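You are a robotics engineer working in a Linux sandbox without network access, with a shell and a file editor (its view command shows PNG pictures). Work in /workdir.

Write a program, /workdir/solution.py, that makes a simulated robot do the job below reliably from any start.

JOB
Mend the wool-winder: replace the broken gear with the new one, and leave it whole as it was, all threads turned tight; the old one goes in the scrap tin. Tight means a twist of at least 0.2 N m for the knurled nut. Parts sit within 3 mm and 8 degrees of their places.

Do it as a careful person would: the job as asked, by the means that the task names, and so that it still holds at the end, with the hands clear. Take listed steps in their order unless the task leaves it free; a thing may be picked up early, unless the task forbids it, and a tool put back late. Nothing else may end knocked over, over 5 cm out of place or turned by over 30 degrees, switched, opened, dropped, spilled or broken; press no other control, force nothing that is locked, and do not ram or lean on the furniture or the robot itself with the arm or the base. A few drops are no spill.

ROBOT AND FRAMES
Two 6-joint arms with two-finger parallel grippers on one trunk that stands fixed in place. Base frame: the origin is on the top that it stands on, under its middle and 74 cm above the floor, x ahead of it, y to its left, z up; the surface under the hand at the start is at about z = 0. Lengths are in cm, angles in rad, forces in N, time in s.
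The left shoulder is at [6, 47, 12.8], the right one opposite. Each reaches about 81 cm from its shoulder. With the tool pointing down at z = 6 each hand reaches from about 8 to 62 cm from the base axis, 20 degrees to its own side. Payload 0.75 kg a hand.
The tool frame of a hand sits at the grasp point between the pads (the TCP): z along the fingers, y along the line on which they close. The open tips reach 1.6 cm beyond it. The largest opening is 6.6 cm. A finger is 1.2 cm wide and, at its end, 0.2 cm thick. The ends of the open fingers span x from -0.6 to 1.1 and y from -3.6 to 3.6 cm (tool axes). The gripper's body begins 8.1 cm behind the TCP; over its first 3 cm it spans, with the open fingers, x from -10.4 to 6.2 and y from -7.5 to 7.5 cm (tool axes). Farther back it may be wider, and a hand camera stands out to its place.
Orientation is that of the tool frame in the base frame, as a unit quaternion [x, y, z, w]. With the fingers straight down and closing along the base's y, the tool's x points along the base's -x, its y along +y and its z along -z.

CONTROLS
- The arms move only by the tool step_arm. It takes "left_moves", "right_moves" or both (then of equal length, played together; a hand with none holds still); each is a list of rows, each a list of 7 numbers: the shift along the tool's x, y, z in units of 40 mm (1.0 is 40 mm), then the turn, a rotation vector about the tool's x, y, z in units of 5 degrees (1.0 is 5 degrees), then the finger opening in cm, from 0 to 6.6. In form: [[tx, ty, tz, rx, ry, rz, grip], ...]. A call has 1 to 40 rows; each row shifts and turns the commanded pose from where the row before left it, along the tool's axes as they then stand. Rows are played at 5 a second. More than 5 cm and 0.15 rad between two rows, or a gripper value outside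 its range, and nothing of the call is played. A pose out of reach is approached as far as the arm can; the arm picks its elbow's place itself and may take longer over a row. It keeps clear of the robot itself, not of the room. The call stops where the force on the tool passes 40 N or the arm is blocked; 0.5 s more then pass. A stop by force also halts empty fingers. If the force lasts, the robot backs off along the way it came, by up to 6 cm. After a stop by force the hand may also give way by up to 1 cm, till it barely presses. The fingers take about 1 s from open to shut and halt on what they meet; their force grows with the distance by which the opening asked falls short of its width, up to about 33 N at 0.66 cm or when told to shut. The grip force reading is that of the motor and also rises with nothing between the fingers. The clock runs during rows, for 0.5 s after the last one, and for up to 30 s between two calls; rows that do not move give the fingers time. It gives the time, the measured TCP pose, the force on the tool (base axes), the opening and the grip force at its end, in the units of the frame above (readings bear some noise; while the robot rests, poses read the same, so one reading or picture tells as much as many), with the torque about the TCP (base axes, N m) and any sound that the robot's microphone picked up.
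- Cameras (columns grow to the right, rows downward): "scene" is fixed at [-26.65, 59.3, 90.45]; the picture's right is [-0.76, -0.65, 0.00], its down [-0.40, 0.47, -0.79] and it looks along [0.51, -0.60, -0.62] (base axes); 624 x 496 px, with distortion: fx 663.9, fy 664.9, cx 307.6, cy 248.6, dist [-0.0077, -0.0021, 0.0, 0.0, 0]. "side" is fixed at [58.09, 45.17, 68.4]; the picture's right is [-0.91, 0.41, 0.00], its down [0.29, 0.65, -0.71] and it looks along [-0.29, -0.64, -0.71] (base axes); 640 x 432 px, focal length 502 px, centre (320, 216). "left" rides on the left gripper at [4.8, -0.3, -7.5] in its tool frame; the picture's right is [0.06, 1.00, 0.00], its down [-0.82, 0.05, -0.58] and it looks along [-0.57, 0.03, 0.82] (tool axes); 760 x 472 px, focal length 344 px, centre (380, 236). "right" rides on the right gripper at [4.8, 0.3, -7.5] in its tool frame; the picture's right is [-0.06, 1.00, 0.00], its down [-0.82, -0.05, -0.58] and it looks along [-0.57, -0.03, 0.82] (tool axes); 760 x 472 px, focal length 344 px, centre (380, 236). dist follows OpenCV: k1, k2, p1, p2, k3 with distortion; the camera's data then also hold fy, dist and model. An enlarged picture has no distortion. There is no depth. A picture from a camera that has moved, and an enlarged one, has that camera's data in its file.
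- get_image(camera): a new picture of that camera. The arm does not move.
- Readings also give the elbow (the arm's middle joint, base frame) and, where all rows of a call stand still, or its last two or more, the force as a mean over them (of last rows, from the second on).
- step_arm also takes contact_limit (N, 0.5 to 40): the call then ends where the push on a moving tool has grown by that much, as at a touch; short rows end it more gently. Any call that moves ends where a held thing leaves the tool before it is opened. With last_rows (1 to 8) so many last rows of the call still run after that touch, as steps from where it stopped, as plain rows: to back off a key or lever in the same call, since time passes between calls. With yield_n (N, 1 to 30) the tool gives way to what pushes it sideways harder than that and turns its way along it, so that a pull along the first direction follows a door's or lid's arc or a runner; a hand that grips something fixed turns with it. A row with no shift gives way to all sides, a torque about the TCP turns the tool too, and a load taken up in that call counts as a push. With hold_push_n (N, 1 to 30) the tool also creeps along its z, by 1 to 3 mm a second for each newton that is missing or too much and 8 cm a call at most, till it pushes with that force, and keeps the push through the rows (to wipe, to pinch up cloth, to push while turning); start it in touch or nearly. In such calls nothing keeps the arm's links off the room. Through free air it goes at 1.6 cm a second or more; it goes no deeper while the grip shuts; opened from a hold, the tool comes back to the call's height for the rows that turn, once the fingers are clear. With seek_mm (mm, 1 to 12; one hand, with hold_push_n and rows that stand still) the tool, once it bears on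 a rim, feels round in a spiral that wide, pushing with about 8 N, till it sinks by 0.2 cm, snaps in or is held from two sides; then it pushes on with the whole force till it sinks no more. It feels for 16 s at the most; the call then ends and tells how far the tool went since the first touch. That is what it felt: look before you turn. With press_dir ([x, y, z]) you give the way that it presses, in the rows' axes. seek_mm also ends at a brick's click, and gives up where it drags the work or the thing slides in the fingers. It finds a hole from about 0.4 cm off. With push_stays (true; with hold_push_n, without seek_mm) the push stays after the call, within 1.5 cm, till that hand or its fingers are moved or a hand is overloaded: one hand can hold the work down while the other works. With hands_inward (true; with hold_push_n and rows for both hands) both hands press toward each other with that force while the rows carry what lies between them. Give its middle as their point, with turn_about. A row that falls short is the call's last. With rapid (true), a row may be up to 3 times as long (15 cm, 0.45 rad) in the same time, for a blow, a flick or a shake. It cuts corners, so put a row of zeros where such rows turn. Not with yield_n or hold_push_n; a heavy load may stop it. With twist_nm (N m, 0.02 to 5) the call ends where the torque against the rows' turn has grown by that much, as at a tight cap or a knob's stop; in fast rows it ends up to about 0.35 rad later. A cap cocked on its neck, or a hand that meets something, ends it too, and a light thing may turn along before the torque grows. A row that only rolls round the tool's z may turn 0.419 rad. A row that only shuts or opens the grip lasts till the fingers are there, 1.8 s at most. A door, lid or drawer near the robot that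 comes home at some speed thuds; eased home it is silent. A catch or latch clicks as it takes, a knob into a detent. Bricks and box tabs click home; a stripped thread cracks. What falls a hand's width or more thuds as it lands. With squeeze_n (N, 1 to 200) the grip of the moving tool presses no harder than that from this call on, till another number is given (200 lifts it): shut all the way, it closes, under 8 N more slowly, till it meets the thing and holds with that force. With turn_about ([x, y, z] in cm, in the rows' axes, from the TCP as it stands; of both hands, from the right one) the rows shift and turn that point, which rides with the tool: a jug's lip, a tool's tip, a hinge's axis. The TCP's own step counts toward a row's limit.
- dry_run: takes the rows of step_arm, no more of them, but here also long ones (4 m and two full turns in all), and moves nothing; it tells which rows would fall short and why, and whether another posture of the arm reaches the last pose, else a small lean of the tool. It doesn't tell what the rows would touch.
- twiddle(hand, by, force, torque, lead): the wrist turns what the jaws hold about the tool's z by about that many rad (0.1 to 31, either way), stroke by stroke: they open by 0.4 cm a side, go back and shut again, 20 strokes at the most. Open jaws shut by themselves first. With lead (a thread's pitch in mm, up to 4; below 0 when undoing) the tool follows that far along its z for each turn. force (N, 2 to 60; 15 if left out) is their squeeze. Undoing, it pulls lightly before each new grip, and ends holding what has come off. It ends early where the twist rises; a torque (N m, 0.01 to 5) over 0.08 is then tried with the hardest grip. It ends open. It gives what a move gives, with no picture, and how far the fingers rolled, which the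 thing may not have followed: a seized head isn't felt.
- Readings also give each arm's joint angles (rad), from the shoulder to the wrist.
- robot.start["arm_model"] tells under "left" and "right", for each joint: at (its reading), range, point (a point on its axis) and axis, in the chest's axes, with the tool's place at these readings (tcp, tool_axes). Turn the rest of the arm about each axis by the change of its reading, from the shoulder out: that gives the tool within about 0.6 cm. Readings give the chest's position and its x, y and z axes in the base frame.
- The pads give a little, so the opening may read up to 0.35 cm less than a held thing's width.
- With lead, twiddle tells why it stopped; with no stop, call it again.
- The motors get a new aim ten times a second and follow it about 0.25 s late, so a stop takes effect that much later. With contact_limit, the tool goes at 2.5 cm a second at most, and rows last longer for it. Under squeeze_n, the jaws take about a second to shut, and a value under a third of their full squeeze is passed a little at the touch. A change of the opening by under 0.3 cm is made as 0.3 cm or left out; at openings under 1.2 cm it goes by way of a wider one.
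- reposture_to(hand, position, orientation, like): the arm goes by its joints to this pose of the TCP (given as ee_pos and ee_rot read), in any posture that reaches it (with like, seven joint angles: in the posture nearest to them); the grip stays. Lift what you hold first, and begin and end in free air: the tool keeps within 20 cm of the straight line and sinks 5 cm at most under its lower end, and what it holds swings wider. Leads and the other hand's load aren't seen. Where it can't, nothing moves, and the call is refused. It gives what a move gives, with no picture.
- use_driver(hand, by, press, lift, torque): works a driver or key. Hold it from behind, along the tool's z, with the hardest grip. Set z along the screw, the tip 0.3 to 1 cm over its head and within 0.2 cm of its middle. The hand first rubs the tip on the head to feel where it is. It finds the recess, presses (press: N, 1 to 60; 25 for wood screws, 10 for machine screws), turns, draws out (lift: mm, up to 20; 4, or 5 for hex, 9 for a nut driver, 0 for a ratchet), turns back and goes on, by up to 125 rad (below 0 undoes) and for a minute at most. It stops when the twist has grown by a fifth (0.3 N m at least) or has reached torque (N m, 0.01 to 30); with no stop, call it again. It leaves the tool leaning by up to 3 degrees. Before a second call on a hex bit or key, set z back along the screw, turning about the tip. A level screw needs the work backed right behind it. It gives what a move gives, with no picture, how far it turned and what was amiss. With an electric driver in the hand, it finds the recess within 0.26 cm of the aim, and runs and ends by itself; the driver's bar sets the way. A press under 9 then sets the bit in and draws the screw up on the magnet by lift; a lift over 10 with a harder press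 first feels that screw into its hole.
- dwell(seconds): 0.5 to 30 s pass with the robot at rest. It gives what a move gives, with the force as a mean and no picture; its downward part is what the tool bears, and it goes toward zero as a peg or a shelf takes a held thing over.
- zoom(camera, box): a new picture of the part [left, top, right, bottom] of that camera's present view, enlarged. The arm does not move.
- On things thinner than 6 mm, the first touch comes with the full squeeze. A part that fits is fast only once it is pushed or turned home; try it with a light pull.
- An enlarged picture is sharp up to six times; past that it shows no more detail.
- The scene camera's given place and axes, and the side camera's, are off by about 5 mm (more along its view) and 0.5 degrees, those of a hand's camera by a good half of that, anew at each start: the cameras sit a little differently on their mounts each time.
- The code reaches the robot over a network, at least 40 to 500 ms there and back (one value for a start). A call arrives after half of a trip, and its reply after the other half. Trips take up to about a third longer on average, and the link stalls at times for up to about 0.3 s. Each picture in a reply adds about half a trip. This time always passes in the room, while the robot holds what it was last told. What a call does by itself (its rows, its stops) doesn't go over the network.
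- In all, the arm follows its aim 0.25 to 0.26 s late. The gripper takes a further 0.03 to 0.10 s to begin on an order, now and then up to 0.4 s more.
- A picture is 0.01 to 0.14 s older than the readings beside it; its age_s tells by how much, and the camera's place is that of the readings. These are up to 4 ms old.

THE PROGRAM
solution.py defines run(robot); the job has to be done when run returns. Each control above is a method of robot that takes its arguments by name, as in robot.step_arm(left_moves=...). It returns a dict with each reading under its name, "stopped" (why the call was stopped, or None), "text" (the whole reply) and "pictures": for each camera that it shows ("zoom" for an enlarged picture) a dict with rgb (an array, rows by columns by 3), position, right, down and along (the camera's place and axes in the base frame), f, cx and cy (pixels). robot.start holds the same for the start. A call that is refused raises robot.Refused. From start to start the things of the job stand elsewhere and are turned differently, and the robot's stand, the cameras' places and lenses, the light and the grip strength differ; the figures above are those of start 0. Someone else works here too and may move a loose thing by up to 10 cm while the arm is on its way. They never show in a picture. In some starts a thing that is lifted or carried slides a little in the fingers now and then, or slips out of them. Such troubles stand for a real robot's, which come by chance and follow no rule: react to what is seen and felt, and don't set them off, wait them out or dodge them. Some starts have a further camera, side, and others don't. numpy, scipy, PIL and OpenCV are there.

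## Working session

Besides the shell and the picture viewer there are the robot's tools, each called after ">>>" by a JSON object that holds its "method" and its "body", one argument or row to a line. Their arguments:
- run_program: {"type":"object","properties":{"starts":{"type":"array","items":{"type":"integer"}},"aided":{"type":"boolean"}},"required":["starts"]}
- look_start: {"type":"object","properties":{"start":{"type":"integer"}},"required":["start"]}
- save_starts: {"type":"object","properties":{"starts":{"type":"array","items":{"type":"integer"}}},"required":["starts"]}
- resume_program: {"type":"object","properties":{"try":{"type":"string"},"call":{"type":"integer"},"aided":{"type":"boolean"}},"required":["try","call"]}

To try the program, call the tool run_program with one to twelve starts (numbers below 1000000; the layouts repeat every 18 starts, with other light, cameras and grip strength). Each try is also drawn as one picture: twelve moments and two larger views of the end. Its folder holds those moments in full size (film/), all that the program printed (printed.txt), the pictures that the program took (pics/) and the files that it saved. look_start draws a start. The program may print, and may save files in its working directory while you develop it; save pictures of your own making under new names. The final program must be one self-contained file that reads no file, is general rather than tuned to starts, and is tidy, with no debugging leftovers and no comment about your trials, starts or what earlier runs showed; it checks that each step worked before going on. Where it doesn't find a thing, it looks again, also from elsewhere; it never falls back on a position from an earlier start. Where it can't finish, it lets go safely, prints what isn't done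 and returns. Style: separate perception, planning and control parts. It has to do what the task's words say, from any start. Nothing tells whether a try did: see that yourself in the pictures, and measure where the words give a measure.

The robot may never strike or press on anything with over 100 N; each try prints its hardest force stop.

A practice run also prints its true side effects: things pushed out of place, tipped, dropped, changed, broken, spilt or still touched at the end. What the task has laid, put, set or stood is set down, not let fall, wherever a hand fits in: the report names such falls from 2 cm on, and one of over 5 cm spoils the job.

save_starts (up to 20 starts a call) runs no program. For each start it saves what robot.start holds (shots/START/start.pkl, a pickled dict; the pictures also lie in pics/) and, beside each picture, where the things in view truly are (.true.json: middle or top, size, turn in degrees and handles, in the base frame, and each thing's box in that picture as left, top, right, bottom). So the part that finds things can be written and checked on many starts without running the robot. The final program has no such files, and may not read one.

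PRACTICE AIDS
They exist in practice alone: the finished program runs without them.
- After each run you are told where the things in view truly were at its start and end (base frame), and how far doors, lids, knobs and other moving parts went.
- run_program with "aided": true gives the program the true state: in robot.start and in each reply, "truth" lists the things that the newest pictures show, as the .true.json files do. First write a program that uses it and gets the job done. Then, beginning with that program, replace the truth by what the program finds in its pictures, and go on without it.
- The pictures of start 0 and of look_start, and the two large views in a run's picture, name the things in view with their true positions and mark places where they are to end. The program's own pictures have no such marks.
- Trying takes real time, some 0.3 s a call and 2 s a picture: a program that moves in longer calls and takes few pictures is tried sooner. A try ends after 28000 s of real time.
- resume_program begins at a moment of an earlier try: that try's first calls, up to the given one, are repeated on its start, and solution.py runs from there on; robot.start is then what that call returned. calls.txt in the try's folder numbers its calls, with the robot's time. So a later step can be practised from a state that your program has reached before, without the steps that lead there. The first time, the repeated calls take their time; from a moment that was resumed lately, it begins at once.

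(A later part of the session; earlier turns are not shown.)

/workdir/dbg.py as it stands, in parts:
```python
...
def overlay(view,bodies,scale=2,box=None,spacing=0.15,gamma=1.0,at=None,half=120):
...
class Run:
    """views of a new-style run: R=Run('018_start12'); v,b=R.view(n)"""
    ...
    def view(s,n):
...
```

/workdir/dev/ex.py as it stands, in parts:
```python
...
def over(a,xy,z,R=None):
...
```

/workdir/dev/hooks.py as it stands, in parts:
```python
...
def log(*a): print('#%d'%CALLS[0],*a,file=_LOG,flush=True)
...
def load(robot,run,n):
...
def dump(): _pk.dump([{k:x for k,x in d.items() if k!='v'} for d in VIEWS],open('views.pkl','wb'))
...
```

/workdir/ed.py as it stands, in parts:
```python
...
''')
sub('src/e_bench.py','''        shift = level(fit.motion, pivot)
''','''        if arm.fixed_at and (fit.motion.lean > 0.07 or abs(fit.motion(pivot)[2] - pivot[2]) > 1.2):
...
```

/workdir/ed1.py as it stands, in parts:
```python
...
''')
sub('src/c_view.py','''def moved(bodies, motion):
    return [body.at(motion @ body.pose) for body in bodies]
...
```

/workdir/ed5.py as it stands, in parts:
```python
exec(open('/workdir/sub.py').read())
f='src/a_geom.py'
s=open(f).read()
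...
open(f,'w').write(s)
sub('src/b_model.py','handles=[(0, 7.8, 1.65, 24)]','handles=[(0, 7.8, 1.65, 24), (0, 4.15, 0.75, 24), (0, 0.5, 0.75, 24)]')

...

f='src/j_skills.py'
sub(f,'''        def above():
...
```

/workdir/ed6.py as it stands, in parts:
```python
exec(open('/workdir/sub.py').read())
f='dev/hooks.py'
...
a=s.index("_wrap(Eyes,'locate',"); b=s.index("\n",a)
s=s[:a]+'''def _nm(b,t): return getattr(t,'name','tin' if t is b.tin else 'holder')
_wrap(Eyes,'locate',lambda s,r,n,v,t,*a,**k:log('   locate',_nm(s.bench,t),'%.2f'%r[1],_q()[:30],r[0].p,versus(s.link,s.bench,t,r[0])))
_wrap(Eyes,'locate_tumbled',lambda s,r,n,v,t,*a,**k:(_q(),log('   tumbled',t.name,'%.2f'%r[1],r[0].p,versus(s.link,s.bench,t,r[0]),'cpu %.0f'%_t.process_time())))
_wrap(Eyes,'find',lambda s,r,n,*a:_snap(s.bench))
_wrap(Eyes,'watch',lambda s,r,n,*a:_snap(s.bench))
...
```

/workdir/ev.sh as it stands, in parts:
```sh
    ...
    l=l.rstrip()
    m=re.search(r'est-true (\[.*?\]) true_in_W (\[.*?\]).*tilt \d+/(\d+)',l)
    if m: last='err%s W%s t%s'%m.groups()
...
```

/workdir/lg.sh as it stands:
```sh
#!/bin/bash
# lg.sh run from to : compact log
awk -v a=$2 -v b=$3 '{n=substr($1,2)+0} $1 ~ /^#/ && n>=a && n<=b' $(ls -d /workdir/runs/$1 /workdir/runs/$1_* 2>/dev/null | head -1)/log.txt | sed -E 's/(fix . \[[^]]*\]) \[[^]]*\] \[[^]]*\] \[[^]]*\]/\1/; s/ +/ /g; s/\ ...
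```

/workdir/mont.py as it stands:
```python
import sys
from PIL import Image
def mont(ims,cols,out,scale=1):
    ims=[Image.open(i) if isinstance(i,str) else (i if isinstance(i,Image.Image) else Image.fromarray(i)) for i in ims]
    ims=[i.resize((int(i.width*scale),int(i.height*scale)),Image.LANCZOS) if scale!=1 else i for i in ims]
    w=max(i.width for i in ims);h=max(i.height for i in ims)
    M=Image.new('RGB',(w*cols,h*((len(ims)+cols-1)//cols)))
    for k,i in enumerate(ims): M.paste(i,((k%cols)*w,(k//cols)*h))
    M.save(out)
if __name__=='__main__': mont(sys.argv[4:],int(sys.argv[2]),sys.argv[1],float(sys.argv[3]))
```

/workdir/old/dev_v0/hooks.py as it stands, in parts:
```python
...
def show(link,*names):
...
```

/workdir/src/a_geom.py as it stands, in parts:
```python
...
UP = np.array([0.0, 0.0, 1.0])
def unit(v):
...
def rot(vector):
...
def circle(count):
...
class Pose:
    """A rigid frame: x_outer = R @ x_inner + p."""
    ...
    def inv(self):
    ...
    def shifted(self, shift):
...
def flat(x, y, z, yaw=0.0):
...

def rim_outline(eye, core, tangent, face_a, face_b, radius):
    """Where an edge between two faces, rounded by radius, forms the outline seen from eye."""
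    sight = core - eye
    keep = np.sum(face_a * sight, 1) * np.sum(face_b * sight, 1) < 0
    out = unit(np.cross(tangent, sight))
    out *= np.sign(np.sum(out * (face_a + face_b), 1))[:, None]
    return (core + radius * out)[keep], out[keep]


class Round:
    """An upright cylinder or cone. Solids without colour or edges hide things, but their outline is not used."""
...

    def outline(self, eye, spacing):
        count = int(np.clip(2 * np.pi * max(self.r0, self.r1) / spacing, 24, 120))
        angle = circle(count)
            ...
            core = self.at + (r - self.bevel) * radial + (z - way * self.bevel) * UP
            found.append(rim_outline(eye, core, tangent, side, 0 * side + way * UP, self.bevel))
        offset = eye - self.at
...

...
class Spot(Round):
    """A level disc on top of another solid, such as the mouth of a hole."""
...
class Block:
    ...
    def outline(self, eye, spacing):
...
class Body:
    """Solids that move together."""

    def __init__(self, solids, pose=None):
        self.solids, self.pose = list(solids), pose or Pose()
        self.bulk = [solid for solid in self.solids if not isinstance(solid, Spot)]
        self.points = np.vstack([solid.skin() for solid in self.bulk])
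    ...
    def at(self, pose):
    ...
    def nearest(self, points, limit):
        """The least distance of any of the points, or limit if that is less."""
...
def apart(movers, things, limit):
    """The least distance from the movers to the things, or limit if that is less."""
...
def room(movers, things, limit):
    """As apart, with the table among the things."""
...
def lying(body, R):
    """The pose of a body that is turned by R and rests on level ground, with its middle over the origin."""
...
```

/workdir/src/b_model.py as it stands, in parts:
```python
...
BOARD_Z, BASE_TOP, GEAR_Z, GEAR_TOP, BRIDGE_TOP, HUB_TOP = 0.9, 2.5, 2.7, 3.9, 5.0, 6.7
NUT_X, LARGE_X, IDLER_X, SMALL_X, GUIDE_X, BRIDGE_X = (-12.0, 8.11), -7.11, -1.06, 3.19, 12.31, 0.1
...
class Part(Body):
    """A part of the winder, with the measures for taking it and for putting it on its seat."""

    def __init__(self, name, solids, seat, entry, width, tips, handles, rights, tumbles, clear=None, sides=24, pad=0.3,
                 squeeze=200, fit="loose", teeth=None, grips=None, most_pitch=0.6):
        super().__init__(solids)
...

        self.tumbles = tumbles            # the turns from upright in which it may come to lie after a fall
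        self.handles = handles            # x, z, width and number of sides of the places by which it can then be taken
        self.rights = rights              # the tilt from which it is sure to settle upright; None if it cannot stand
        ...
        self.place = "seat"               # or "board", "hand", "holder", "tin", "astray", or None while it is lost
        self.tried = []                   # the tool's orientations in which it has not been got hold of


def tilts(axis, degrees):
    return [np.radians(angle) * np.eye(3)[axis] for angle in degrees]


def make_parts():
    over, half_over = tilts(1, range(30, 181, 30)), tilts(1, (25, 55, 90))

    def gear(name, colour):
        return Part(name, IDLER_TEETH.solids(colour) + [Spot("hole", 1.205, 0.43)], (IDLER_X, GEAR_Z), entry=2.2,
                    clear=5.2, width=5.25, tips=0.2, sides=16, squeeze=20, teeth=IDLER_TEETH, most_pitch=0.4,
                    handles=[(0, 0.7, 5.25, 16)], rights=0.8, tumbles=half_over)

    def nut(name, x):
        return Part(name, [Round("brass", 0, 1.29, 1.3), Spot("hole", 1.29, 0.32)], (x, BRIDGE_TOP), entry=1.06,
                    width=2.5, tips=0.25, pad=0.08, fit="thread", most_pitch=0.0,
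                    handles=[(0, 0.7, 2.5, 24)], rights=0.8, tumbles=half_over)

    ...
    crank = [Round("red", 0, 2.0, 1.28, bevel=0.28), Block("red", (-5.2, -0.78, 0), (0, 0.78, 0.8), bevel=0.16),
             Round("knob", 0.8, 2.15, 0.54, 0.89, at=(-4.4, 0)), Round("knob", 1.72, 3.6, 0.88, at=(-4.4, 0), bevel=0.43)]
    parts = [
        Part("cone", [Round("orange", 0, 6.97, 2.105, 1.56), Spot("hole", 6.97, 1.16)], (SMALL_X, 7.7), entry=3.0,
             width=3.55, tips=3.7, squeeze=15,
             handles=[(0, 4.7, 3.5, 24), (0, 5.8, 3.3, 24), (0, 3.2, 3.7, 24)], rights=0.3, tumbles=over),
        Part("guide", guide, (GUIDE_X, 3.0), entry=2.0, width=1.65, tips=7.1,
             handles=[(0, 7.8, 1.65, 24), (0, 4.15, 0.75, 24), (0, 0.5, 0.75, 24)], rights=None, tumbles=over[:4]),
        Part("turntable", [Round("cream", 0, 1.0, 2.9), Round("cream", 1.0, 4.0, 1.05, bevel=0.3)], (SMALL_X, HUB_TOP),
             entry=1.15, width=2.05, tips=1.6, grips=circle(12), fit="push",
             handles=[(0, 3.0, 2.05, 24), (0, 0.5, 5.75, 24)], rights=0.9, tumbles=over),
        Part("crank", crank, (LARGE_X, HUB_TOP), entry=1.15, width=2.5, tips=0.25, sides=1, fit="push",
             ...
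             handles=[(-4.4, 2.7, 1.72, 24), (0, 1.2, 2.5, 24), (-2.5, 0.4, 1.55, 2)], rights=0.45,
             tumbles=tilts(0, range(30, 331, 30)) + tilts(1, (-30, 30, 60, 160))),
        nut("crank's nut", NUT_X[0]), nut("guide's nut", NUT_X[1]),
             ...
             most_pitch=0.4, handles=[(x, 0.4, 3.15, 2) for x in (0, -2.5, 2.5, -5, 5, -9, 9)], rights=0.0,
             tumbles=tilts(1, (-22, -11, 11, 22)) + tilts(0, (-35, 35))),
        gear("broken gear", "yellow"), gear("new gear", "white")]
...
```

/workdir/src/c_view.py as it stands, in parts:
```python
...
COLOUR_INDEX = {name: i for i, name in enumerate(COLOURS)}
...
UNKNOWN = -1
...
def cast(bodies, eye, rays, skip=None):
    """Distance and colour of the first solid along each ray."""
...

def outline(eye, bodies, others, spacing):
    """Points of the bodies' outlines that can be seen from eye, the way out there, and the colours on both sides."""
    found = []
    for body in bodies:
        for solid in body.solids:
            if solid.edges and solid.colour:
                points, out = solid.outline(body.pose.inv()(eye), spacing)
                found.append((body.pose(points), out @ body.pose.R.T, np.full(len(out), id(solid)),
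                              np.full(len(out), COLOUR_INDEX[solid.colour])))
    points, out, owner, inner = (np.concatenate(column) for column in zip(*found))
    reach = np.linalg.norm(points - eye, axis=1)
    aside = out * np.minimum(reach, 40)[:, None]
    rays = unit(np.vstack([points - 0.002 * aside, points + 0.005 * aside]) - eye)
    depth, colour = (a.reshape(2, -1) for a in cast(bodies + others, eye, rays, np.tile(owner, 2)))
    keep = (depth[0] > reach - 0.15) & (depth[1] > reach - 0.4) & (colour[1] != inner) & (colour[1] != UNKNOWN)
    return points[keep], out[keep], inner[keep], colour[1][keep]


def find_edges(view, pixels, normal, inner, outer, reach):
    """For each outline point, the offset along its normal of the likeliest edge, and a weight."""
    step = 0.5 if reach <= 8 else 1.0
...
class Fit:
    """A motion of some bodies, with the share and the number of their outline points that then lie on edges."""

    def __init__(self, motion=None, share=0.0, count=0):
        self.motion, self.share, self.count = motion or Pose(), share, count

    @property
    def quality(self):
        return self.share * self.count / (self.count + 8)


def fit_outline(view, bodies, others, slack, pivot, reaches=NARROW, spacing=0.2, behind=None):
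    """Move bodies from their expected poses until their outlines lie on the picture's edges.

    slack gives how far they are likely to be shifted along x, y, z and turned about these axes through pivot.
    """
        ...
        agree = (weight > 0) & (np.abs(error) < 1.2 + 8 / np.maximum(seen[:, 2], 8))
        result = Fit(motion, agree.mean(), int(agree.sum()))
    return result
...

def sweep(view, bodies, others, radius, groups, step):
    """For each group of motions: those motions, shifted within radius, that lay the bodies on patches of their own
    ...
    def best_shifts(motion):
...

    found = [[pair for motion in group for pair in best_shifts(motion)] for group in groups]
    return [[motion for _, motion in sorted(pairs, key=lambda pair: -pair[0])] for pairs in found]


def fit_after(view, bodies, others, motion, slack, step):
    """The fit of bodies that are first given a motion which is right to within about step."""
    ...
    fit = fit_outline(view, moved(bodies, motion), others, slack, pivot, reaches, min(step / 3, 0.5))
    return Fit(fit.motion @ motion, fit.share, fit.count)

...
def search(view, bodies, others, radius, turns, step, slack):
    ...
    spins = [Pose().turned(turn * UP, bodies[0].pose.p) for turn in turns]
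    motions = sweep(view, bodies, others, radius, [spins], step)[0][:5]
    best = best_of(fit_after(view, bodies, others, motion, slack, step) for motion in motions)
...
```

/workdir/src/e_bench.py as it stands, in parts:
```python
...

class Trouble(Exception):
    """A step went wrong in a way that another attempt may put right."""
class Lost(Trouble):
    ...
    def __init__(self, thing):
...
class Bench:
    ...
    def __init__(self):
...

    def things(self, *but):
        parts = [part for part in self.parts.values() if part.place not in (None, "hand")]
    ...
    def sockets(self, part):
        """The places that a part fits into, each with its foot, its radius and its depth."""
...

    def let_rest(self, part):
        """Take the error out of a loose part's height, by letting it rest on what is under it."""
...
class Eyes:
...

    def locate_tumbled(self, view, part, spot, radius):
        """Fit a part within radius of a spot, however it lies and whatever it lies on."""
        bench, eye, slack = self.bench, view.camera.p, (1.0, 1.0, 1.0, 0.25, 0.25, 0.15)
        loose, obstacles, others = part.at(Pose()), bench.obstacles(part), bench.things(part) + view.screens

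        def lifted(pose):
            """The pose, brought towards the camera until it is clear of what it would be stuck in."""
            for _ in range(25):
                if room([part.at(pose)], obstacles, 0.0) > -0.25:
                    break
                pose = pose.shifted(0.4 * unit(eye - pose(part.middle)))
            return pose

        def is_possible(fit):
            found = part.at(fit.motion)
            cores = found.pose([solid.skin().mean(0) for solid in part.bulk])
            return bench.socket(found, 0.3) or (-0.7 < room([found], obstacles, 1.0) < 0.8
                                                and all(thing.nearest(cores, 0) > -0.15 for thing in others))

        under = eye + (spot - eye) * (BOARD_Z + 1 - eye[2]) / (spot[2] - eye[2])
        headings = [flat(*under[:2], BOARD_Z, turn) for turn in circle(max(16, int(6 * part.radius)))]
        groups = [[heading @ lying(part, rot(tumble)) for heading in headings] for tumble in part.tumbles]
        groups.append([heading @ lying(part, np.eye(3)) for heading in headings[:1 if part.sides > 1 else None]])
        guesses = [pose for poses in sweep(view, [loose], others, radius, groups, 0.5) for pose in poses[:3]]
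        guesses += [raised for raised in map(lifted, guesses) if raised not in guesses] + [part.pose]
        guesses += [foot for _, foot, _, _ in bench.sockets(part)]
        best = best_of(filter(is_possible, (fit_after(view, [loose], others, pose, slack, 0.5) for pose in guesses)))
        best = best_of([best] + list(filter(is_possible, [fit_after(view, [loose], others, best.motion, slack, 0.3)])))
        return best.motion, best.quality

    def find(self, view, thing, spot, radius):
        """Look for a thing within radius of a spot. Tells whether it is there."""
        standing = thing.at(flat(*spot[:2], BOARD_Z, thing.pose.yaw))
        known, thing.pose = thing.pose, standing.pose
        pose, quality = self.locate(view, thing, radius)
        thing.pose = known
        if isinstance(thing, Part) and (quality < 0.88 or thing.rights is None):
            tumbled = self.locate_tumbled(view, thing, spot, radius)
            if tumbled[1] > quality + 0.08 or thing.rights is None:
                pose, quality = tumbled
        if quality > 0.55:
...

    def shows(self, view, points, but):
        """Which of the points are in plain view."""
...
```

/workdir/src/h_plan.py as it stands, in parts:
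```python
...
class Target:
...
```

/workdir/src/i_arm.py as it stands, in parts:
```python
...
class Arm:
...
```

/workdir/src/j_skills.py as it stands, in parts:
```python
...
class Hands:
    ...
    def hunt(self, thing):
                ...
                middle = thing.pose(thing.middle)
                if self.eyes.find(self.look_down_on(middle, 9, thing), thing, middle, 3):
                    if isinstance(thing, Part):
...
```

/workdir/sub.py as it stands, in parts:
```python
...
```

```bash
cd /workdir && ./lg.sh 030_start3 1791 1883 150 | grep -v "fix l\|settle\|push l" | sed 's/true_in_W/W/; s/est-true/e/' | head -50
```

```text
#1791 DROP turntable row 7 from [25.02 -1.35 9.49] [([24.5, -6.2, 2.9], array([24.62, -3.37, 2.9 ]), 0)]
#1791 TROUBLE in travel dropped on purpose []
#1791 RECOVER () {'set_down': False}
#1791 == checkpoint recover time 2251.4 cpu 358 mem 169
#1791 hunt
#1792 travel l [30. 40. 23.] top 23.0 miss [-0.58 -0.13 -0.2 ] t 2255.7
#1793 travel r [24.27 -3.24 15.98] top 23.3 miss [0.07 -0.37 0.34] t 2259.3
#1794 fix r [0.93/929 0.91/640 0.98/296] 
#1794 locate turntable 0.94 [0.06/6 1.00/121 0.13/13 0.18/ [25.04 -5.76 1.22] e [0.06 0.16 0.36] W [24.62 -3.37 2.9 ] yaw 73/-96 tilt 0
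#1795 travel r [24.6 -6.72 12.22] top 16.6 miss [0.18 -0. -0.82] t 2261.4
#1796 locate turntable 0.81 [0.88/89] [25.01 -5.9 1.08] e [0.2 0.12 0.21] W [24.62 -3.37 2.9 ] yaw 73/-96 tilt 0/0
#1796 tumbled turntable 0.94 [25.03 -5.86 1.11] e [-0.09 0.29 0.21] W [24.62 -3.37 2.9 ] yaw 85/-96 tilt 8/0 cpu 361
#1796 FOUND turntable board [25.03 -5.86 1.11] lean 8
#1796 take turntable from board left pitch 0 -> seat [26.42 15.92 6.7 ] 
#1797 travel r [30. -40. 23.] top 23.0 miss [-0.03 0.15 -0.13] t 2266.4
#1798 travel l [25.18 -6.12 8.26] top 22.9 miss [0.44 0.09 0.89] t 2271.1
#1799 locate turntable 0.93 [1.00/101] [24.8 -5.55 0.77] e [-0.16 -0.06 -0.1 ] W [24.62 -3.37 2.9 ] yaw 85/-96 tilt 0/0
#1806 locate turntable 0.86 [0.95/86] [24.8 -5.54 0.77] e [-0.18 -0.06 -0.1 ] W [24.62 -3.37 2.9 ] yaw 85/-96 tilt 0/0
#1812 locate turntable 0.86 [0.93/86] [24.81 -5.52 0.76] e [-0.2 -0.05 -0.11] W [24.62 -3.37 2.9 ] yaw 85/-96 tilt 0/0
#1816 slide l -3.10 True 4 moved [-0.06 0.22 -3.74] push 0 F [-1.3 4.6 7.2] gap 3.78
#1817 locate turntable 0.86 [0.96/67] [24.84 -5.59 0.72] e [-0.23 -0.11 -0.15] W [24.72 -3.28 2.9 ] yaw 85/-96 tilt 0/0
#1819 grip 0.0 2.07 33.1 [-7.3 21.4 0. ]
#1821 slide l 1.30 True 2 moved [0.05 -0.16 1.69] push 0 F [-5.8 17.3 -4.1] gap 2.07
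#1822 load [0.60/40 1.00/67] hold [0.41 0.03 3.49] d [0.06 0. 0.3 ] gap 2.07
#1822 put turntable seat
#1823 travel l [26.45 15.5 13.48] top 17.5 miss [-0.14 -0.1 -0.12] t 2297.5
#1824 load [0.94/65] hold [0.42 0.03 3.49] d [0.06 0. 0.3 ] gap 2.07
#1828 load [1.00/67] hold [0.41 0.03 3.48] d [0.06 0. 0.29] gap 2.07
#1835 load [1.00/67] hold [0.41 0.03 3.47] d [0.06 -0. 0.28] gap 2.07
#1842 load [0.99/66] hold [0.41 0.03 3.49] d [0.06 -0. 0.3 ] gap 2.07
#1845 load [1.00/67] hold [0.41 0.03 3.49] d [0.06 -0. 0.29] gap 2.07
#1848 slide l -0.69 True 3 moved [0.09 -0.11 -0.66] push 0 F [1.9 -0.9 4.1] gap 2.07
#1849 load [1.00/67] hold [0.41 0.03 3.48] d [0.06 -0. 0.29] gap 2.07
#1851 !! step_arm {} | None | heard: snap
#1854 slide l -1.57 False 5 moved [-0.12 0.12 -0.69] push 4 F [1.8 -1.6 17.9] gap 2.07
#1855 load [1.00/67] hold [0.41 0.03 3.48] d [0.06 -0. 0.29] gap 2.07
#1863 slide l -1.50 False 8 moved [-0.05 0.02 -0.08] push 20 F [5.2 -7.6 35.4] gap 2.07
#1864 wiggle (0.3, 0.02) [-0.05 0.06 -0.05] [-1.1 2.4 23.6]
#1865 slide l -0.74 False 1 moved [-0.01 0. 0. ] push 20 F [1. -0.3 24.9] gap 2.07
#1866 load [0.99/66] hold [0.38 0.05 3.36] d [0.03 0.02 0.17] gap 2.07
#1870 slide l -1.50 False 4 moved [-0. 0.06 -0.1 ] push 26 F [6.7 -8. 35.7] gap 2.07
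#1871 wiggle (0.5, 0.02) [0.01 0.08 -0.32] [2.6 -4.4 29.1]
#1872 slide l -0.46 False 1 moved [0. -0.01 -0.01] push 26 F [6.2 -6.8 34.6] gap 2.07
#1873 load [1.00/67] hold [0.3 0.04 2.99] d [-0.05 0.01 -0.2 ] gap 2.07
#1874 slide l -1.50 False 1 moved [0.01 -0.03 -0.04] push 26 F [5.7 -6.9 36.5] gap 2.07
#1875 !! step_arm {} | stopped in row 4 (left hand): the force on the tool passed its limit at 40 N (the readings are from after the stop);  | 
#1875 TROUBLE in wiggle stopped in row 4 (left hand): the force on the tool passed its limit at 40 N (the readings are from after the stop);  []
#1875 RECOVER () {'set_down': False}
#1875 == checkpoint recover time 2347.3 cpu 365 mem 169
#1878 slide l -3.00 False 3 moved [0.03 -0.07 -0.01] push 4 F [-3.6 6.1 13.1] gap 2.07
```

```bash
cd /workdir
python3 - <<'E'
exec(open('/workdir/dbg.py').read())
ims=[]
for s,n,nm,h in ((11,1561,'turntable',95),(11,1563,'turntable',95),(3,1796,'turntable',95),(3,158,'turntable',95),(10,555,'bridge',190),(10,718,'bridge',190),(4,583,"guide's nut",95),(2,1168,'cone',190)):
    R=Run('030_start%d'%s) if s!=1 else None
    v,b=R.view(n); p=b.parts[nm]; ims+=[overlay(v,[p],190/h,at=p.pose(p.middle),half=h,spacing=.3)]
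mont(ims,4,'v/a.png',1)
E
```

```text
(no output)
```

View /workdir/v/a.png

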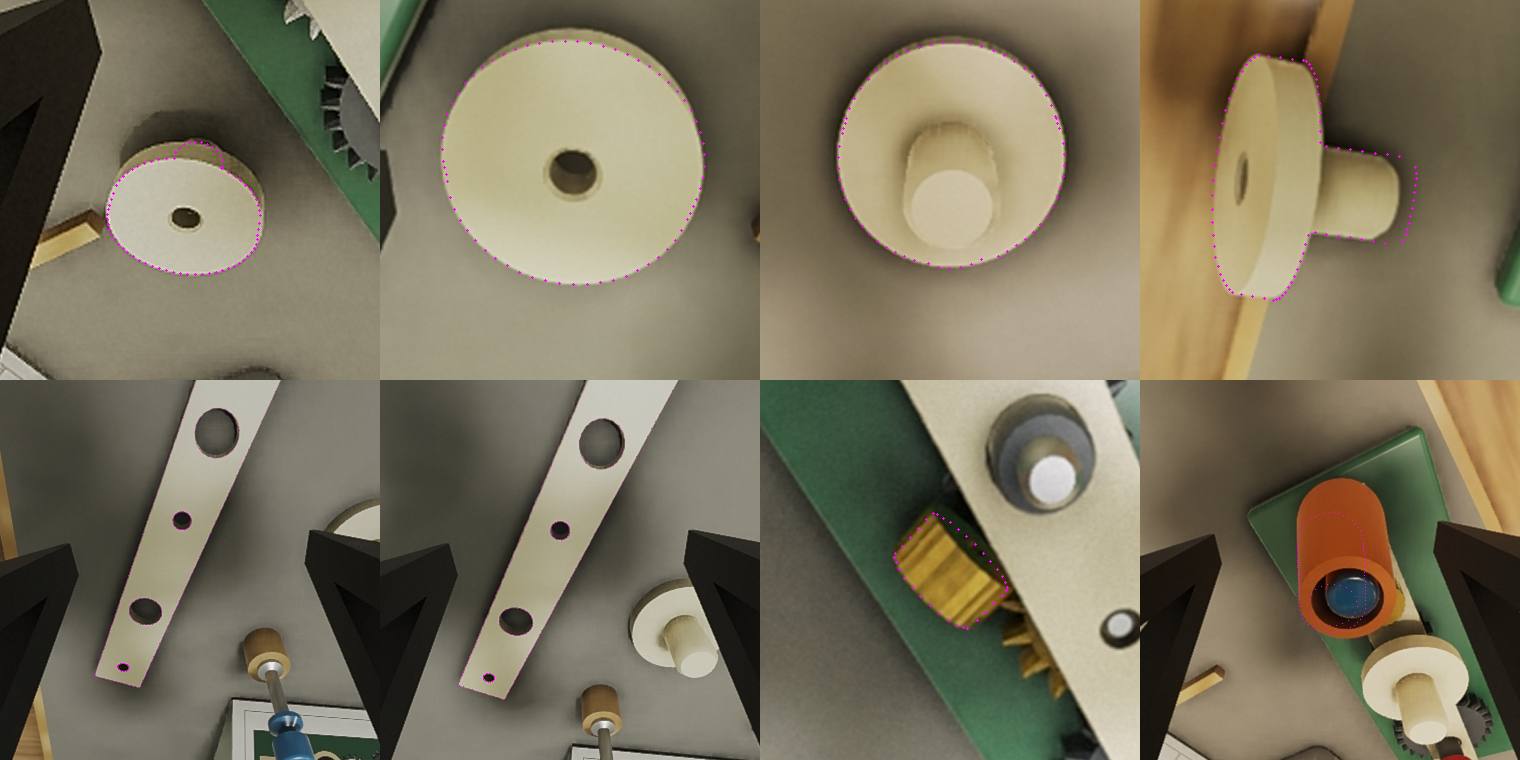

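```bash
cd /workdir && cp -r src src_bak_030 && cat > mkcases.py <<'E'
exec(open('/workdir/dbg.py').read())
import re
TRUE={'cone':'winding cone','guide':'yarn guide','turntable':'push-on turntable','crank':'push-on crank',"crank's nut":'knurled nut',"guide's nut":'knurled nut','bridge':'bridge plate','broken gear':'broken gear','new gear':'new gear'}
cases=[]
for run in sorted(sum((glob.glob('/workdir/runs/%s_*'%r) for r in sys.argv[2:]),[])):
    run=run.split('/')[-1]; L=open('/workdir/runs/%s/log.txt'%run).read().split('\n'); seen=set(); looks=[]; cnt={}
    for l in L:
        m=re.match(r'#(\d+) +(locate|tumbled) (.*?) (\d\.\d\d) .*est-true \[(.*?)\] true_in_W \[(.*?)\].*tilt \d+/(\d+)',l)
        if re.match(r'#\d+ +hunt',l): looks=[]
        if m and m[3] in TRUE:
            if not looks or looks[-1]!=int(m[1]): looks.append(int(m[1]))
            last=m
        if 'FOUND' in l and len(looks)>=2:
            W=np.array(last[6].split(),float); k=(last[3],tuple((W/3).round()),last[7]); k2=(last[3][-3:],last[7],round(W[2],1))
            if k not in seen and cnt.get(k2,0)<2: seen.add(k); cnt[k2]=cnt.get(k2,0)+1; cases.append((run,last[3],looks[-2],looks[-1],W,int(last[7])))
pickle.dump(cases,open(sys.argv[1],'wb'))
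import collections
print(len(cases),collections.Counter((c[1][-6:]) for c in cases))
E
python3 mkcases.py cases.pkl 029 030; python3 -c "
import pickle,collections
C=pickle.load(open('/workdir/cases.pkl','rb'))
for nm in ('cone','guide','turntable','crank','nut','bridge','gear'): print(nm,sorted(collections.Counter((c[5],round(c[4][2],1)) for c in C if c[1].endswith(nm)).items()))
" | sed 's/np.float64//g'
```

```text
132 Counter({"'s nut": 31, 'bridge': 23, 'w gear': 18, 'cone': 16, 'crank': 16, 'ntable': 14, 'guide': 10, 'n gear': 4})
cone [((0, (4.4)), 8), ((0, (6.0)), 1), ((0, (8.5)), 1), ((95, (2.7)), 6)]
guide [((0, (5.6)), 4), ((89, (1.7)), 1), ((89, (1.8)), 5)]
turntable [((0, (2.9)), 10), ((44, (5.9)), 1), ((108, (2.5)), 1), ((124, (2.8)), 1), ((180, (2.9)), 1)]
crank [((0, (2.7)), 9), ((89, (2.0)), 6), ((90, (2.0)), 1)]
nut [((0, (1.6)), 14), ((0, (5.7)), 1), ((39, (6.3)), 1), ((90, (2.2)), 6), ((90, (3.8)), 2), ((180, (1.6)), 7)]
bridge [((0, (1.3)), 12), ((0, (2.9)), 1), ((16, (5.1)), 1), ((17, (2.7)), 1), ((19, (3.7)), 1), ((21, (6.2)), 1), ((169, (2.8)), 1), ((180, (1.3)), 5)]
gear [((0, (1.5)), 16), ((0, (3.1)), 3), ((11, (2.8)), 1), ((15, (1.3)), 1), ((18, (3.9)), 1)]
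```

```bash
cd /workdir && cat > ed7.py <<'E'
exec(open('/workdir/sub.py').read())
import re
# creases
sub('src/a_geom.py','''def rim_outline(eye, core, tangent, face_a, face_b, radius):
    """Where an edge between two faces, rounded by radius, forms the outline seen from eye."""
    sight = core - eye
    keep = np.sum(face_a * sight, 1) * np.sum(face_b * sight, 1) < 0
''','''def rim_outline(eye, core, tangent, face_a, face_b, radius, creases=False):
    """Where an edge between two faces, rounded by radius, forms the outline seen from eye, or a crease within it."""
    sight = unit(core - eye)
    a, b = np.sum(face_a * sight, 1), np.sum(face_b * sight, 1)
    keep = (a * b < 0) | creases & (np.maximum(a, b) < -0.2)
    radius = radius * (a * b < 0)[:, None]
''')
sub('src/a_geom.py','''    def outline(self, eye, spacing):
        count = int''','''    def outline(self, eye, spacing, creases):
        count = int''')
sub('src/a_geom.py','0 * side + way * UP, self.bevel))','0 * side + way * UP, self.bevel, creases))')
sub('src/a_geom.py','''    def outline(self, eye, spacing):
        axes,''','''    def outline(self, eye, spacing, creases):
        axes,''')
sub('src/d_fingers.py','def outline(self, eye, spacing):','def outline(self, eye, spacing, creases):')
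sub('src/a_geom.py','''    radius = radius * (a * b < 0)[:, None]
''','')
sub('src/a_geom.py','''    return (core + radius * out)[keep], out[keep]''','''    bulge = np.where((a * b < 0)[:, None], out, unit(face_a + face_b))
    return (core + radius * bulge)[keep], out[keep]''')
sub('src/a_geom.py','''    """Solids that move together."""

''','''    """Solids that move together."""

    creases = False     # whether it is also known by the edges between its own faces

''')
s=open('src/c_view.py').read()
a=s.index('def outline(eye'); b=s.index('def find_edges')
s=s[:a]+'''def outline(eye, bodies, others, spacing):
    """Points of the bodies' outlines that can be seen from eye, the way out there, and the colours on both sides."""
    found, creases = [], bodies[0].creases
    for body in bodies:
        for solid in body.solids:
            if solid.edges and solid.colour:
                points, out = solid.outline(body.pose.inv()(eye), spacing, creases)
                found.append((body.pose(points), out @ body.pose.R.T, np.full(len(out), id(solid)),
                              np.full(len(out), COLOUR_INDEX[solid.colour])))
    points, out, owner, inner = (np.concatenate(column) for column in zip(*found))
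    reach = np.linalg.norm(points - eye, axis=1)
    aside = out * np.minimum(reach, 40)[:, None]
    rays = unit(np.vstack([points - 0.002 * aside, points + 0.005 * aside]) - eye)
    depth, colour = (a.reshape(2, -1) for a in cast(bodies + others, eye, rays, np.tile(owner, 2)))
    keep = (depth[0] > reach - 0.15) & (depth[1] > reach - 0.4) & (colour[1] != UNKNOWN)
    keep &= creases | (colour[1] != inner)
    return points[keep], out[keep], inner[keep], colour[1][keep]


'''+s[b:]
open('src/c_view.py','w').write(s)
E
python3 ed7.py; grep -n "class Spot" -A8 src/a_geom.py
```

```text
153:class Spot(Round):
154-    """A level disc on top of another solid, such as the mouth of a hole."""
155-
156-    def __init__(self, colour, z, r, at=(0.0, 0.0), edges=True):
157-        super().__init__(colour, z, z + 0.004, r, at=at, edges=edges)
158-
159-
160-class Block:
161-    """A box along the axes of its body."""
```

```bash
cd /workdir && cat > ed8.py <<'E'
exec(open('/workdir/sub.py').read())
sub('src/a_geom.py','''        super().__init__(colour, z, z + 0.004, r, at=at, edges=edges)
''','''        super().__init__(colour, z, z + 0.004, r, at=at, edges=edges)

    def outline(self, eye, spacing, creases):
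        return super().outline(eye, spacing, False)
''')
sub('src/a_geom.py','A level disc on top of another solid','A level disc on the face of another solid')
sub('src/b_model.py','handles, rights, tumbles, clear=None, sides=24, pad=0.3,\n                 squeeze','handles, rights, rests, tumbles, clear=None, sides=24,\n                 pad=0.3, squeeze')
sub('src/b_model.py','''        self.tumbles = tumbles            # the turns from upright in which it may come to lie after a fall
''','''        self.rests = rests                # the turns from upright in which it can rest on level ground
        self.tumbles = tumbles            # further ones, in which it may lean on something
''')
sub('src/b_model.py','''it has not been got hold of

''','''it has not been got hold of

    @property
    def creases(self):
        return self.place in (None, "astray")

''')
sub('src/b_model.py','over, half_over = tilts(1, range(30, 181, 30)), tilts(1, (25, 55, 90))','over, half_over = tilts(1, (30, 60, 80, 110, 150)), tilts(1, (25, 55))')
sub('src/b_model.py','handles=[(0, 0.7, 5.25, 16)], rights=0.8, tumbles','handles=[(0, 0.7, 5.25, 16)], rights=0.8, rests=tilts(1, (0, 90)), tumbles')
sub('src/b_model.py','''        return Part(name, [Round("brass", 0, 1.29, 1.3), Spot("hole", 1.29, 0.32)], (x, BRIDGE_TOP), entry=1.06,
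                    width=2.5, tips=0.25, pad=0.08, fit="thread", most_pitch=0.0,
                    handles=[(0, 0.7, 2.5, 24)], rights=0.8, tumbles''','''        return Part(name, [Round("brass", 0, 1.29, 1.3), Spot("hole", 1.29, 0.32), bore(0.32)], (x, BRIDGE_TOP),
                    entry=1.06, width=2.5, tips=0.25, pad=0.08, fit="thread", most_pitch=0.0,
                    handles=[(0, 0.7, 2.5, 24)], rights=0.8, rests=tilts(1, (0, 90)), tumbles''')
sub('src/b_model.py','''    def gear(name''','''    def bore(radius):
        return Spot("hole", -0.004, radius)

    def gear(name''')
sub('src/b_model.py','''bevel=0.43)]
    parts''','''bevel=0.43),
             bore(0.5)]
    cone = [Round("orange", 0, 6.97, 2.105, 1.56), Spot("hole", 6.97, 1.16), bore(1.16)]
    turntable = [Round("cream", 0, 1.0, 2.9), Round("cream", 1.0, 4.0, 1.05, bevel=0.3), bore(0.5)]
    parts''')
sub('src/b_model.py','''        Part("cone", [Round("orange", 0, 6.97, 2.105, 1.56), Spot("hole", 6.97, 1.16)], (SMALL_X, 7.7), entry=3.0,
             width=3.55, tips=3.7, squeeze=15,
             handles=[(0, 4.7, 3.5, 24), (0, 5.8, 3.3, 24), (0, 3.2, 3.7, 24)], rights=0.3, tumbles=over),''','''        Part("cone", cone, (SMALL_X, 7.7), entry=3.0, width=3.55, tips=3.7, squeeze=15,
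             handles=[(0, 4.7, 3.5, 24), (0, 5.8, 3.3, 24), (0, 3.2, 3.7, 24)], rights=0.3,
             rests=tilts(1, (0, 94.5, 180)), tumbles=over),''')
sub('src/b_model.py','rights=None, tumbles=over[:4]),','rights=None,\n             rests=tilts(1, [89]), tumbles=over[:4]),')
sub('src/b_model.py','''        Part("turntable", [Round("cream", 0, 1.0, 2.9), Round("cream", 1.0, 4.0, 1.05, bevel=0.3)], (SMALL_X, HUB_TOP),
             entry=1.15, width=2.05, tips=1.6, grips=circle(12), fit="push",
             handles=[(0, 3.0, 2.05, 24), (0, 0.5, 5.75, 24)], rights=0.9, tumbles=over),''','''        Part("turntable", turntable, (SMALL_X, HUB_TOP), entry=1.15, width=2.05, tips=1.6, grips=circle(12), fit="push",
             handles=[(0, 3.0, 2.05, 24), (0, 0.5, 5.75, 24)], rights=0.9, rests=tilts(1, (0, 124, 180)), tumbles=over),''')
sub('src/b_model.py','''             tumbles=tilts(0, range(30, 331, 30)) + tilts(1, (-30, 30, 60, 160))),''','''             rests=tilts(0, (0, 90, -90)) + tilts(1, [160]),
             tumbles=tilts(0, (30, 60, 120, 150, -30, -60, -120, -150)) + tilts(1, (-30, 30, 60))),''')
sub('src/b_model.py','''             tumbles=tilts(1, (-22''','''             rests=tilts(0, [0]), tumbles=tilts(1, (-22''')
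sub('src/c_view.py','''        return self.share * self.count / (self.count + 8)
''','''        return self.share * self.count / (self.count + 8)

    @property
    def evidence(self):
        """The points that lie on edges, less those that do not."""
        return self.count * (2 - 1 / max(self.share, 0.01))
''')
s=open('src/e_bench.py').read()
a=s.index('    def locate_tumbled'); b=s.index('    def shows')
s=s[:a]+'''    def locate_tumbled(self, view, part, spot, radius):
        """Fit a part within radius of a spot, however it lies and whatever it lies on."""
        bench, eye = self.bench, view.camera.p
        loose, obstacles, others = part.at(Pose()), bench.obstacles(part), bench.things(part) + view.screens

        def fitted(pose, rise, tilt, step=0.5):
            return fit_after(view, [loose], others, pose, (1.0, 1.0, rise, tilt, tilt, 0.15), step)

        def landed(pose, back, step):
            """The pose, slid along the line of sight from back nearer to the camera until it meets something."""
            poses = [pose.shifted(shift * unit(eye - pose(part.middle))) for shift in np.arange(back, -2.0, -step)]
            return next((pose for pose in poses if room([part.at(pose)], obstacles, step) < step / 2), poses[-1])

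        def worth(fit, tilt):
            """A fit's evidence, less if the part would have to be propped up, and none if it cannot lie so."""
            found = part.at(fit.motion)
            if bench.socket(found, 0.3):
                return fit.evidence
            if not -0.45 < room([found], obstacles, 1.0) < 0.6:
                return 0.0
            return fit.evidence * (1.0 if tilt == RESTING else 0.8 * bench.could_prop(found))

        under = eye + (spot - eye) * (BOARD_Z + 1 - eye[2]) / (spot[2] - eye[2])
        headings = [flat(*under[:2], BOARD_Z, turn) for turn in circle(max(16, int(6 * part.radius)))]
        groups = [[heading @ lying(part, rot(turn)) for heading in headings] for turn in part.rests + part.tumbles]
        guesses = [(part.pose, LEANING)] + [(foot, RESTING) for _, foot, _, _ in bench.sockets(part)]
        for k, poses in enumerate(sweep(view, [loose], others, radius, groups, 0.5)):
            poses += [landed(pose, 7.0, 0.5) for pose in poses if apart([part.at(pose)], others, 0.5) < 0.5]
            guesses += itertools.product(poses, (RESTING, LEANING)[k >= len(part.rests):])
        fits = [(fitted(pose, 0.4 + 2 * tilt, tilt), tilt) for pose, tilt in guesses]
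        fits = sorted(fits, key=lambda pair: -pair[0].evidence * (1 - pair[1]))[:10]
        fits += [(fitted(landed(fit.motion, 2.0, 0.2), 0.08, tilt, 0.3), tilt) for fit, tilt in fits]
        fits = [(fitted(fit.motion, 0.08, tilt, 0.3), tilt) for fit, tilt in fits[:10]] + fits[10:]
        best, tilt = max(fits, key=lambda pair: worth(*pair))
        return best.motion, best.quality * (worth(best, tilt) > 0)

    def find(self, view, thing, spot, radius):
        """Look for a thing within radius of a spot. Tells whether it is there."""
        if isinstance(thing, Part):
            pose, quality = self.locate_tumbled(view, thing, spot, radius)
        else:
            thing.pose = flat(*spot[:2], BOARD_Z, thing.pose.yaw)
            pose, quality = self.locate(view, thing, radius)
        if quality > 0.5:
            thing.pose = pose
        return quality > 0.5

'''+s[b:]
open('src/e_bench.py','w').write(s)
sub('src/e_bench.py','''class Trouble(''','''RESTING, LEANING = 0.015, 0.25       # how far a guess at a fallen part's tilt may be off


class Trouble(''')
sub('src/e_bench.py','''    def let_rest''','''    def could_prop(self, part):
        """Whether a part is near enough to another thing, or to the board's edge, to lean on it."""
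        out = np.max(np.abs(self.board.pose.inv()(part.skin())[:, :2]) - (36, 26), 1)
        others = [thing for thing in self.things() if getattr(thing, "name", None) != part.name]
        return out.min() < 1.5 and out.max() > -1.5 or apart([part], others, 1.0) < 0.8

    def let_rest''')
sub('src/c_view.py','''    found = [[pair for motion in group for pair in best_shifts(motion)] for group in groups]
    return [[motion for _, motion in sorted(pairs, key=lambda pair: -pair[0])] for pairs in found]
''','''    def best_motions(group):
        kept = []
        for _, motion in sorted((pair for motion in group for pair in best_shifts(motion)), key=lambda pair: -pair[0]):
            skin = motion(bodies[0].skin())
            if len(kept) < count and all(cKDTree(skin).query(known)[0].max() > step for _, known in kept):
                kept.append((motion, skin))
        return [motion for motion, _ in kept]

    return [best_motions(group) for group in groups]
''')
sub('src/c_view.py','def sweep(view, bodies, others, radius, groups, step):','def sweep(view, bodies, others, radius, groups, step, count=3):')
sub('src/c_view.py','[spins], step)[0][:5]','[spins], step, 5)[0]')
E
python3 ed8.py; cat > t8.py <<'E'
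exec(open('/workdir/dbg.py').read())
TRUE={'cone':'winding cone','guide':'yarn guide','turntable':'push-on turntable','crank':'push-on crank',"crank's nut":'knurled nut',"guide's nut":'knurled nut','bridge':'bridge plate','broken gear':'broken gear','new gear':'new gear'}
cv2.setNumThreads(1)
C=pickle.load(open(os.environ.get('CASES','cases.pkl'),'rb')); RR={}
def one(i,show=None):
    run,nm,n0,n1,W,tilt=C[i]; R=RR.get(run) or RR.setdefault(run,Run(run)); t=time.process_time(); out=''; pose=None; bad=False
    for n,radius in ((n0,14),(n1,3)):
        v,b=R.view(n); p=b.parts[nm]; p.place=None; e=Eyes(None,[],b); true=b.base.pose(W)
        if pose is None: spot=np.r_[v.tool.p[:2]-1.98*unit(v.tool.R[:2,0]),1.9]; p.pose=flat(*spot[:2],9); spot=spot if np.linalg.norm((spot-true)[:2])<13 else spot*.5+true*.5
        else: p.pose=pose; spot=pose(p.middle)
        pose,q=e.locate_tumbled(v,p,spot,radius); err=pose(p.middle)-true; lean=np.degrees(pose.lean); dl=abs(lean-tilt)
        if nm[-3:] in('nut','dge','ear'): dl=min(dl,abs(180-lean-tilt))
        out+=' | q%.2f e%s l%.0f'%(q,err.round(1),lean)
        if show is not None: show.append(overlay(v,[p.at(pose)],190/95 if p.radius<4 else 1,at=true,half=95 if p.radius<4 else 190,spacing=.3))
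        bad|=q<.5 or (radius==3 and (dl>6 or np.hypot(*err[:2])>1.0 or abs(err[2])>.45))
        if np.linalg.norm(err)>3: pose=pose.shifted(-err); bad=True
    return bad,'%d %s %s t%d z%.1f'%(i,run[4:],nm,tilt,W[2])+out+' %.0fs'%(time.process_time()-t),q
if __name__=='__main__':
    if sys.argv[1]=='show':
        ims=[]
        for i in sys.argv[2:]: print(one(int(i),ims)[1])
        mont(ims,4,'v/a.png',1)
    else:
        from multiprocessing import Pool
        idx=[i for i,c in enumerate(C) if any(c[1].endswith(a) or a=='all' or a==str(i) for a in sys.argv[1:])]
        res=Pool(2).map(one,idx,4)
        for bad,s,q in res:
            if bad or len(idx)<16: print('BAD' if bad else 'ok ',s)
        print(sum(r[0] for r in res),'bad of',len(res),'q',np.percentile([r[2] for r in res],[5,25,50]))
E
export OMP_NUM_THREADS=1 OPENBLAS_NUM_THREADS=1; time python3 t8.py nut turntable
```

```text
BAD 59 start14 turntable t0 z2.9 | q0.65 e[-0.6 -0.   1.9] l5 | q0.00 e[ 0.1 -0.1  0.1] l1 17s
1 bad of 45 q [0.72 0.79 0.84]
real	3m0.941s
user	5m37.034s
sys	0m10.824s
```

```bash
cd /workdir && export OMP_NUM_THREADS=1 OPENBLAS_NUM_THREADS=1; time python3 t8.py cone guide crank gear bridge; python3 t8.py show 59
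```

```text
Still running in the background as job /tmp/bash_jobs.1000/b09082ce76f4 (pid 3246).
```

```bash
cat /tmp/bash_jobs.1000/b09082ce76f4/stdout /tmp/bash_jobs.1000/b09082ce76f4/stderr
```

```text
BAD 16 start1 bridge t0 z2.9 | q0.98 e[ 0.  -0.   0.1] l1 | q0.97 e[ 0.1  0.1 -0.2] l7 43s
BAD 38 start11 bridge t0 z1.3 | q0.91 e[ 4.1 -0.4  0.1] l0 | q0.98 e[ 0.1  0.  -0.1] l1 28s
BAD 52 start14 bridge t180 z1.3 | q0.87 e[ 3.1 -2.9  0.1] l1 | q0.85 e[0.3 0.1 0.1] l0 41s
BAD 54 start14 bridge t0 z1.3 | q0.85 e[ 3.1 -3.4  0.1] l13 | q0.79 e[ 0.2 -0.5  0.1] l0 32s
BAD 72 start2 cone t0 z8.5 | q0.00 e[ 0.7 -0.3 -3.5] l25 | q0.00 e[-0.1 -0.1  0.2] l0 22s
BAD 91 start4 bridge t16 z5.1 | q0.95 e[6.3 7.8 3.1] l17 | q0.98 e[ 0.1 -0.   0.1] l16 40s
BAD 104 start7 new gear t0 z1.5 | q0.89 e[-0.3 -0.3  0.1] l0 | q0.84 e[-0.5 -0.4  0.8] l0 7s
7 bad of 87 q [0.74 0.85 0.91]
59 start14 turntable t0 z2.9 | q0.65 e[-0.6 -0.   1.9] l5 | q0.00 e[ 0.1 -0.1  0.1] l1 11s

real	15m14.681s
user	29m18.022s
sys	0m13.500s
```

View /workdir/v/a.png

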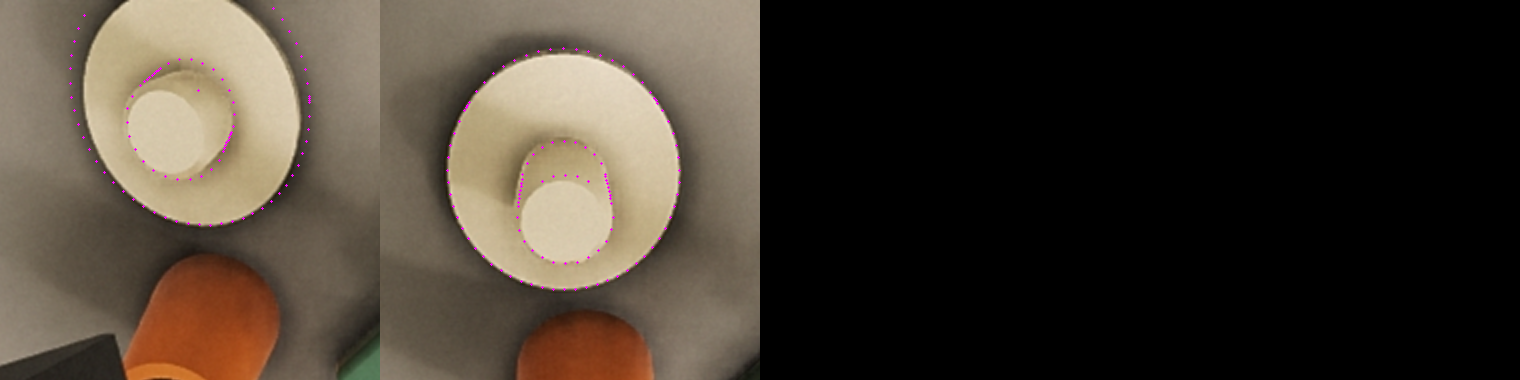

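```bash
cd /workdir && cat > ed9.py <<'E'
exec(open('/workdir/sub.py').read())
sub('src/e_bench.py','''            if not -0.45 < room([found], obstacles, 1.0) < 0.6:
                return 0.0
            return fit.evidence * (1.0 if tilt == RESTING else 0.8 * bench.could_prop(found))
''','''            if (room([found], obstacles, 1.0) > 0.6 or room([found], bench.obstacles(*bench.loose()), 0.0) < -0.45
                    or any(thing.nearest(found.pose([found.middle]), 0.3) < 0.3 for thing in bench.loose())):
                return 0.0
            raised = room([found], [bench.board], 1.0) > 0.5
            return fit.evidence * (1.0 if tilt == RESTING else 0.8 * bench.could_prop(found)) * (1 - 0.1 * raised)
''')
sub('src/e_bench.py','''    def things(self''','''    def loose(self):
        return [part for part in self.parts.values() if part.place in ("board", "astray", "tin")]

    def things(self''')
sub('src/e_bench.py','''        others = [thing for thing in self.things() if getattr(thing, "name", None) != part.name]
        return out.min() < 1.5 and out.max() > -1.5 or apart([part], others, 1.0) < 0.8''','''        return out.min() < 1.5 and out.max() > -1.5 or apart([part], self.things(), 1.0) < 0.8''')
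sub('src/e_bench.py','Whether a part is near enough','Whether a lost part is near enough')
sub('src/j_skills.py','thing, middle, 3):','thing, middle, max(3, thing.radius)):')
sub('src/c_view.py','''    def __init__(self, motion=None, share=0.0, count=0):
        self.motion, self.share, self.count = motion or Pose(), share, count
''','''    def __init__(self, motion=None, share=0.0, count=0, clarity=0.0):
        self.motion, self.share, self.count = motion or Pose(), share, count
        self.clarity = clarity      # how strong these edges are, and how true in colour
''')
sub('src/c_view.py','int(agree.sum()))','int(agree.sum()), weight @ agree / max(agree.sum(), 1))')
sub('src/c_view.py','''    return Fit(fit.motion @ motion, fit.share, fit.count)''','''    fit.motion = fit.motion @ motion
    return fit''')
sub('src/e_bench.py','''        return best.motion, best.quality *''','''        LAST[:]=[best,worth(best,tilt)]
        return best.motion, best.quality *''')
sub('src/e_bench.py','RESTING, LEANING = 0.015','LAST=[]\nRESTING, LEANING = 0.015')
sub('t8.py',"out+=' | q%.2f e%s l%.0f'%(q,","out+=' | q%.2f c%.2f n%d e%s l%.0f'%(q,LAST[0].clarity,LAST[0].count,")
E
python3 ed9.py; cat > t9.py <<'E'
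exec(open('/workdir/dbg.py').read())
cv2.setNumThreads(1)
R=Run('030_start2'); N=[n for n in R.D if 1195<n<1278][::4]; R2=Run('030_start10'); 
V=[(R,n) for n in N]+[(R2,n) for n in (515,553,679,716,831)]
def one(a):
    k,nm=a; r,n=V[k]; v,b=r.view(n); p=b.parts[nm]; ghost=copy.copy(p); b.parts['ghost']=ghost; p.place=None; e=Eyes(None,[],b)
    b.sockets=lambda p:[]
    spot=np.r_[v.tool.p[:2]-1.98*unit(v.tool.R[:2,0]),1.9]; p.pose=flat(*spot[:2],9)
    pose,q=e.locate_tumbled(v,p,spot,14); f=LAST[0]
    return (k,nm,round(q,2),round(f.clarity,2),f.count,round(LAST[1])),overlay(v,[p.at(pose)],1.5,at=pose(p.middle),half=100,spacing=.3) if q>.45 else None
from multiprocessing import Pool
res=Pool(2).map(one,[(k,nm) for k in range(len(V)) for nm in sys.argv[1:]],1)
res=[r for r in res if r[1] is not None]; print(*[' '.join(map(str,r[0])) for r in res],sep='; ')
if res: mont([r[1] for r in res[:15]],5,'v/a.png',1)
E
export OMP_NUM_THREADS=1 OPENBLAS_NUM_THREADS=1; time python3 t9.py guide turntable "crank's nut" "broken gear" "new gear" crank
```

```text
0 crank's nut 0.74 0.91 33 27; 3 crank's nut 0.53 0.72 62 16; 4 guide 0.52 0.76 53 14; 4 new gear 0.73 0.99 48 32; 5 crank's nut 0.58 0.68 67 24; 5 new gear 0.51 0.76 82 14; 6 new gear 0.62 0.92 37 20; 7 new gear 0.54 0.74 34 17; 10 turntable 0.68 0.87 182 106; 10 crank's nut 0.69 1.0 29 18; 10 broken gear 0.73 0.82 35 25; 10 new gear 0.6 1.0 59 32; 11 new gear 0.57 1.0 66 28; 12 crank's nut 0.54 0.68 79 19
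real	4m5.487s
user	7m40.125s
sys	0m8.928s
```

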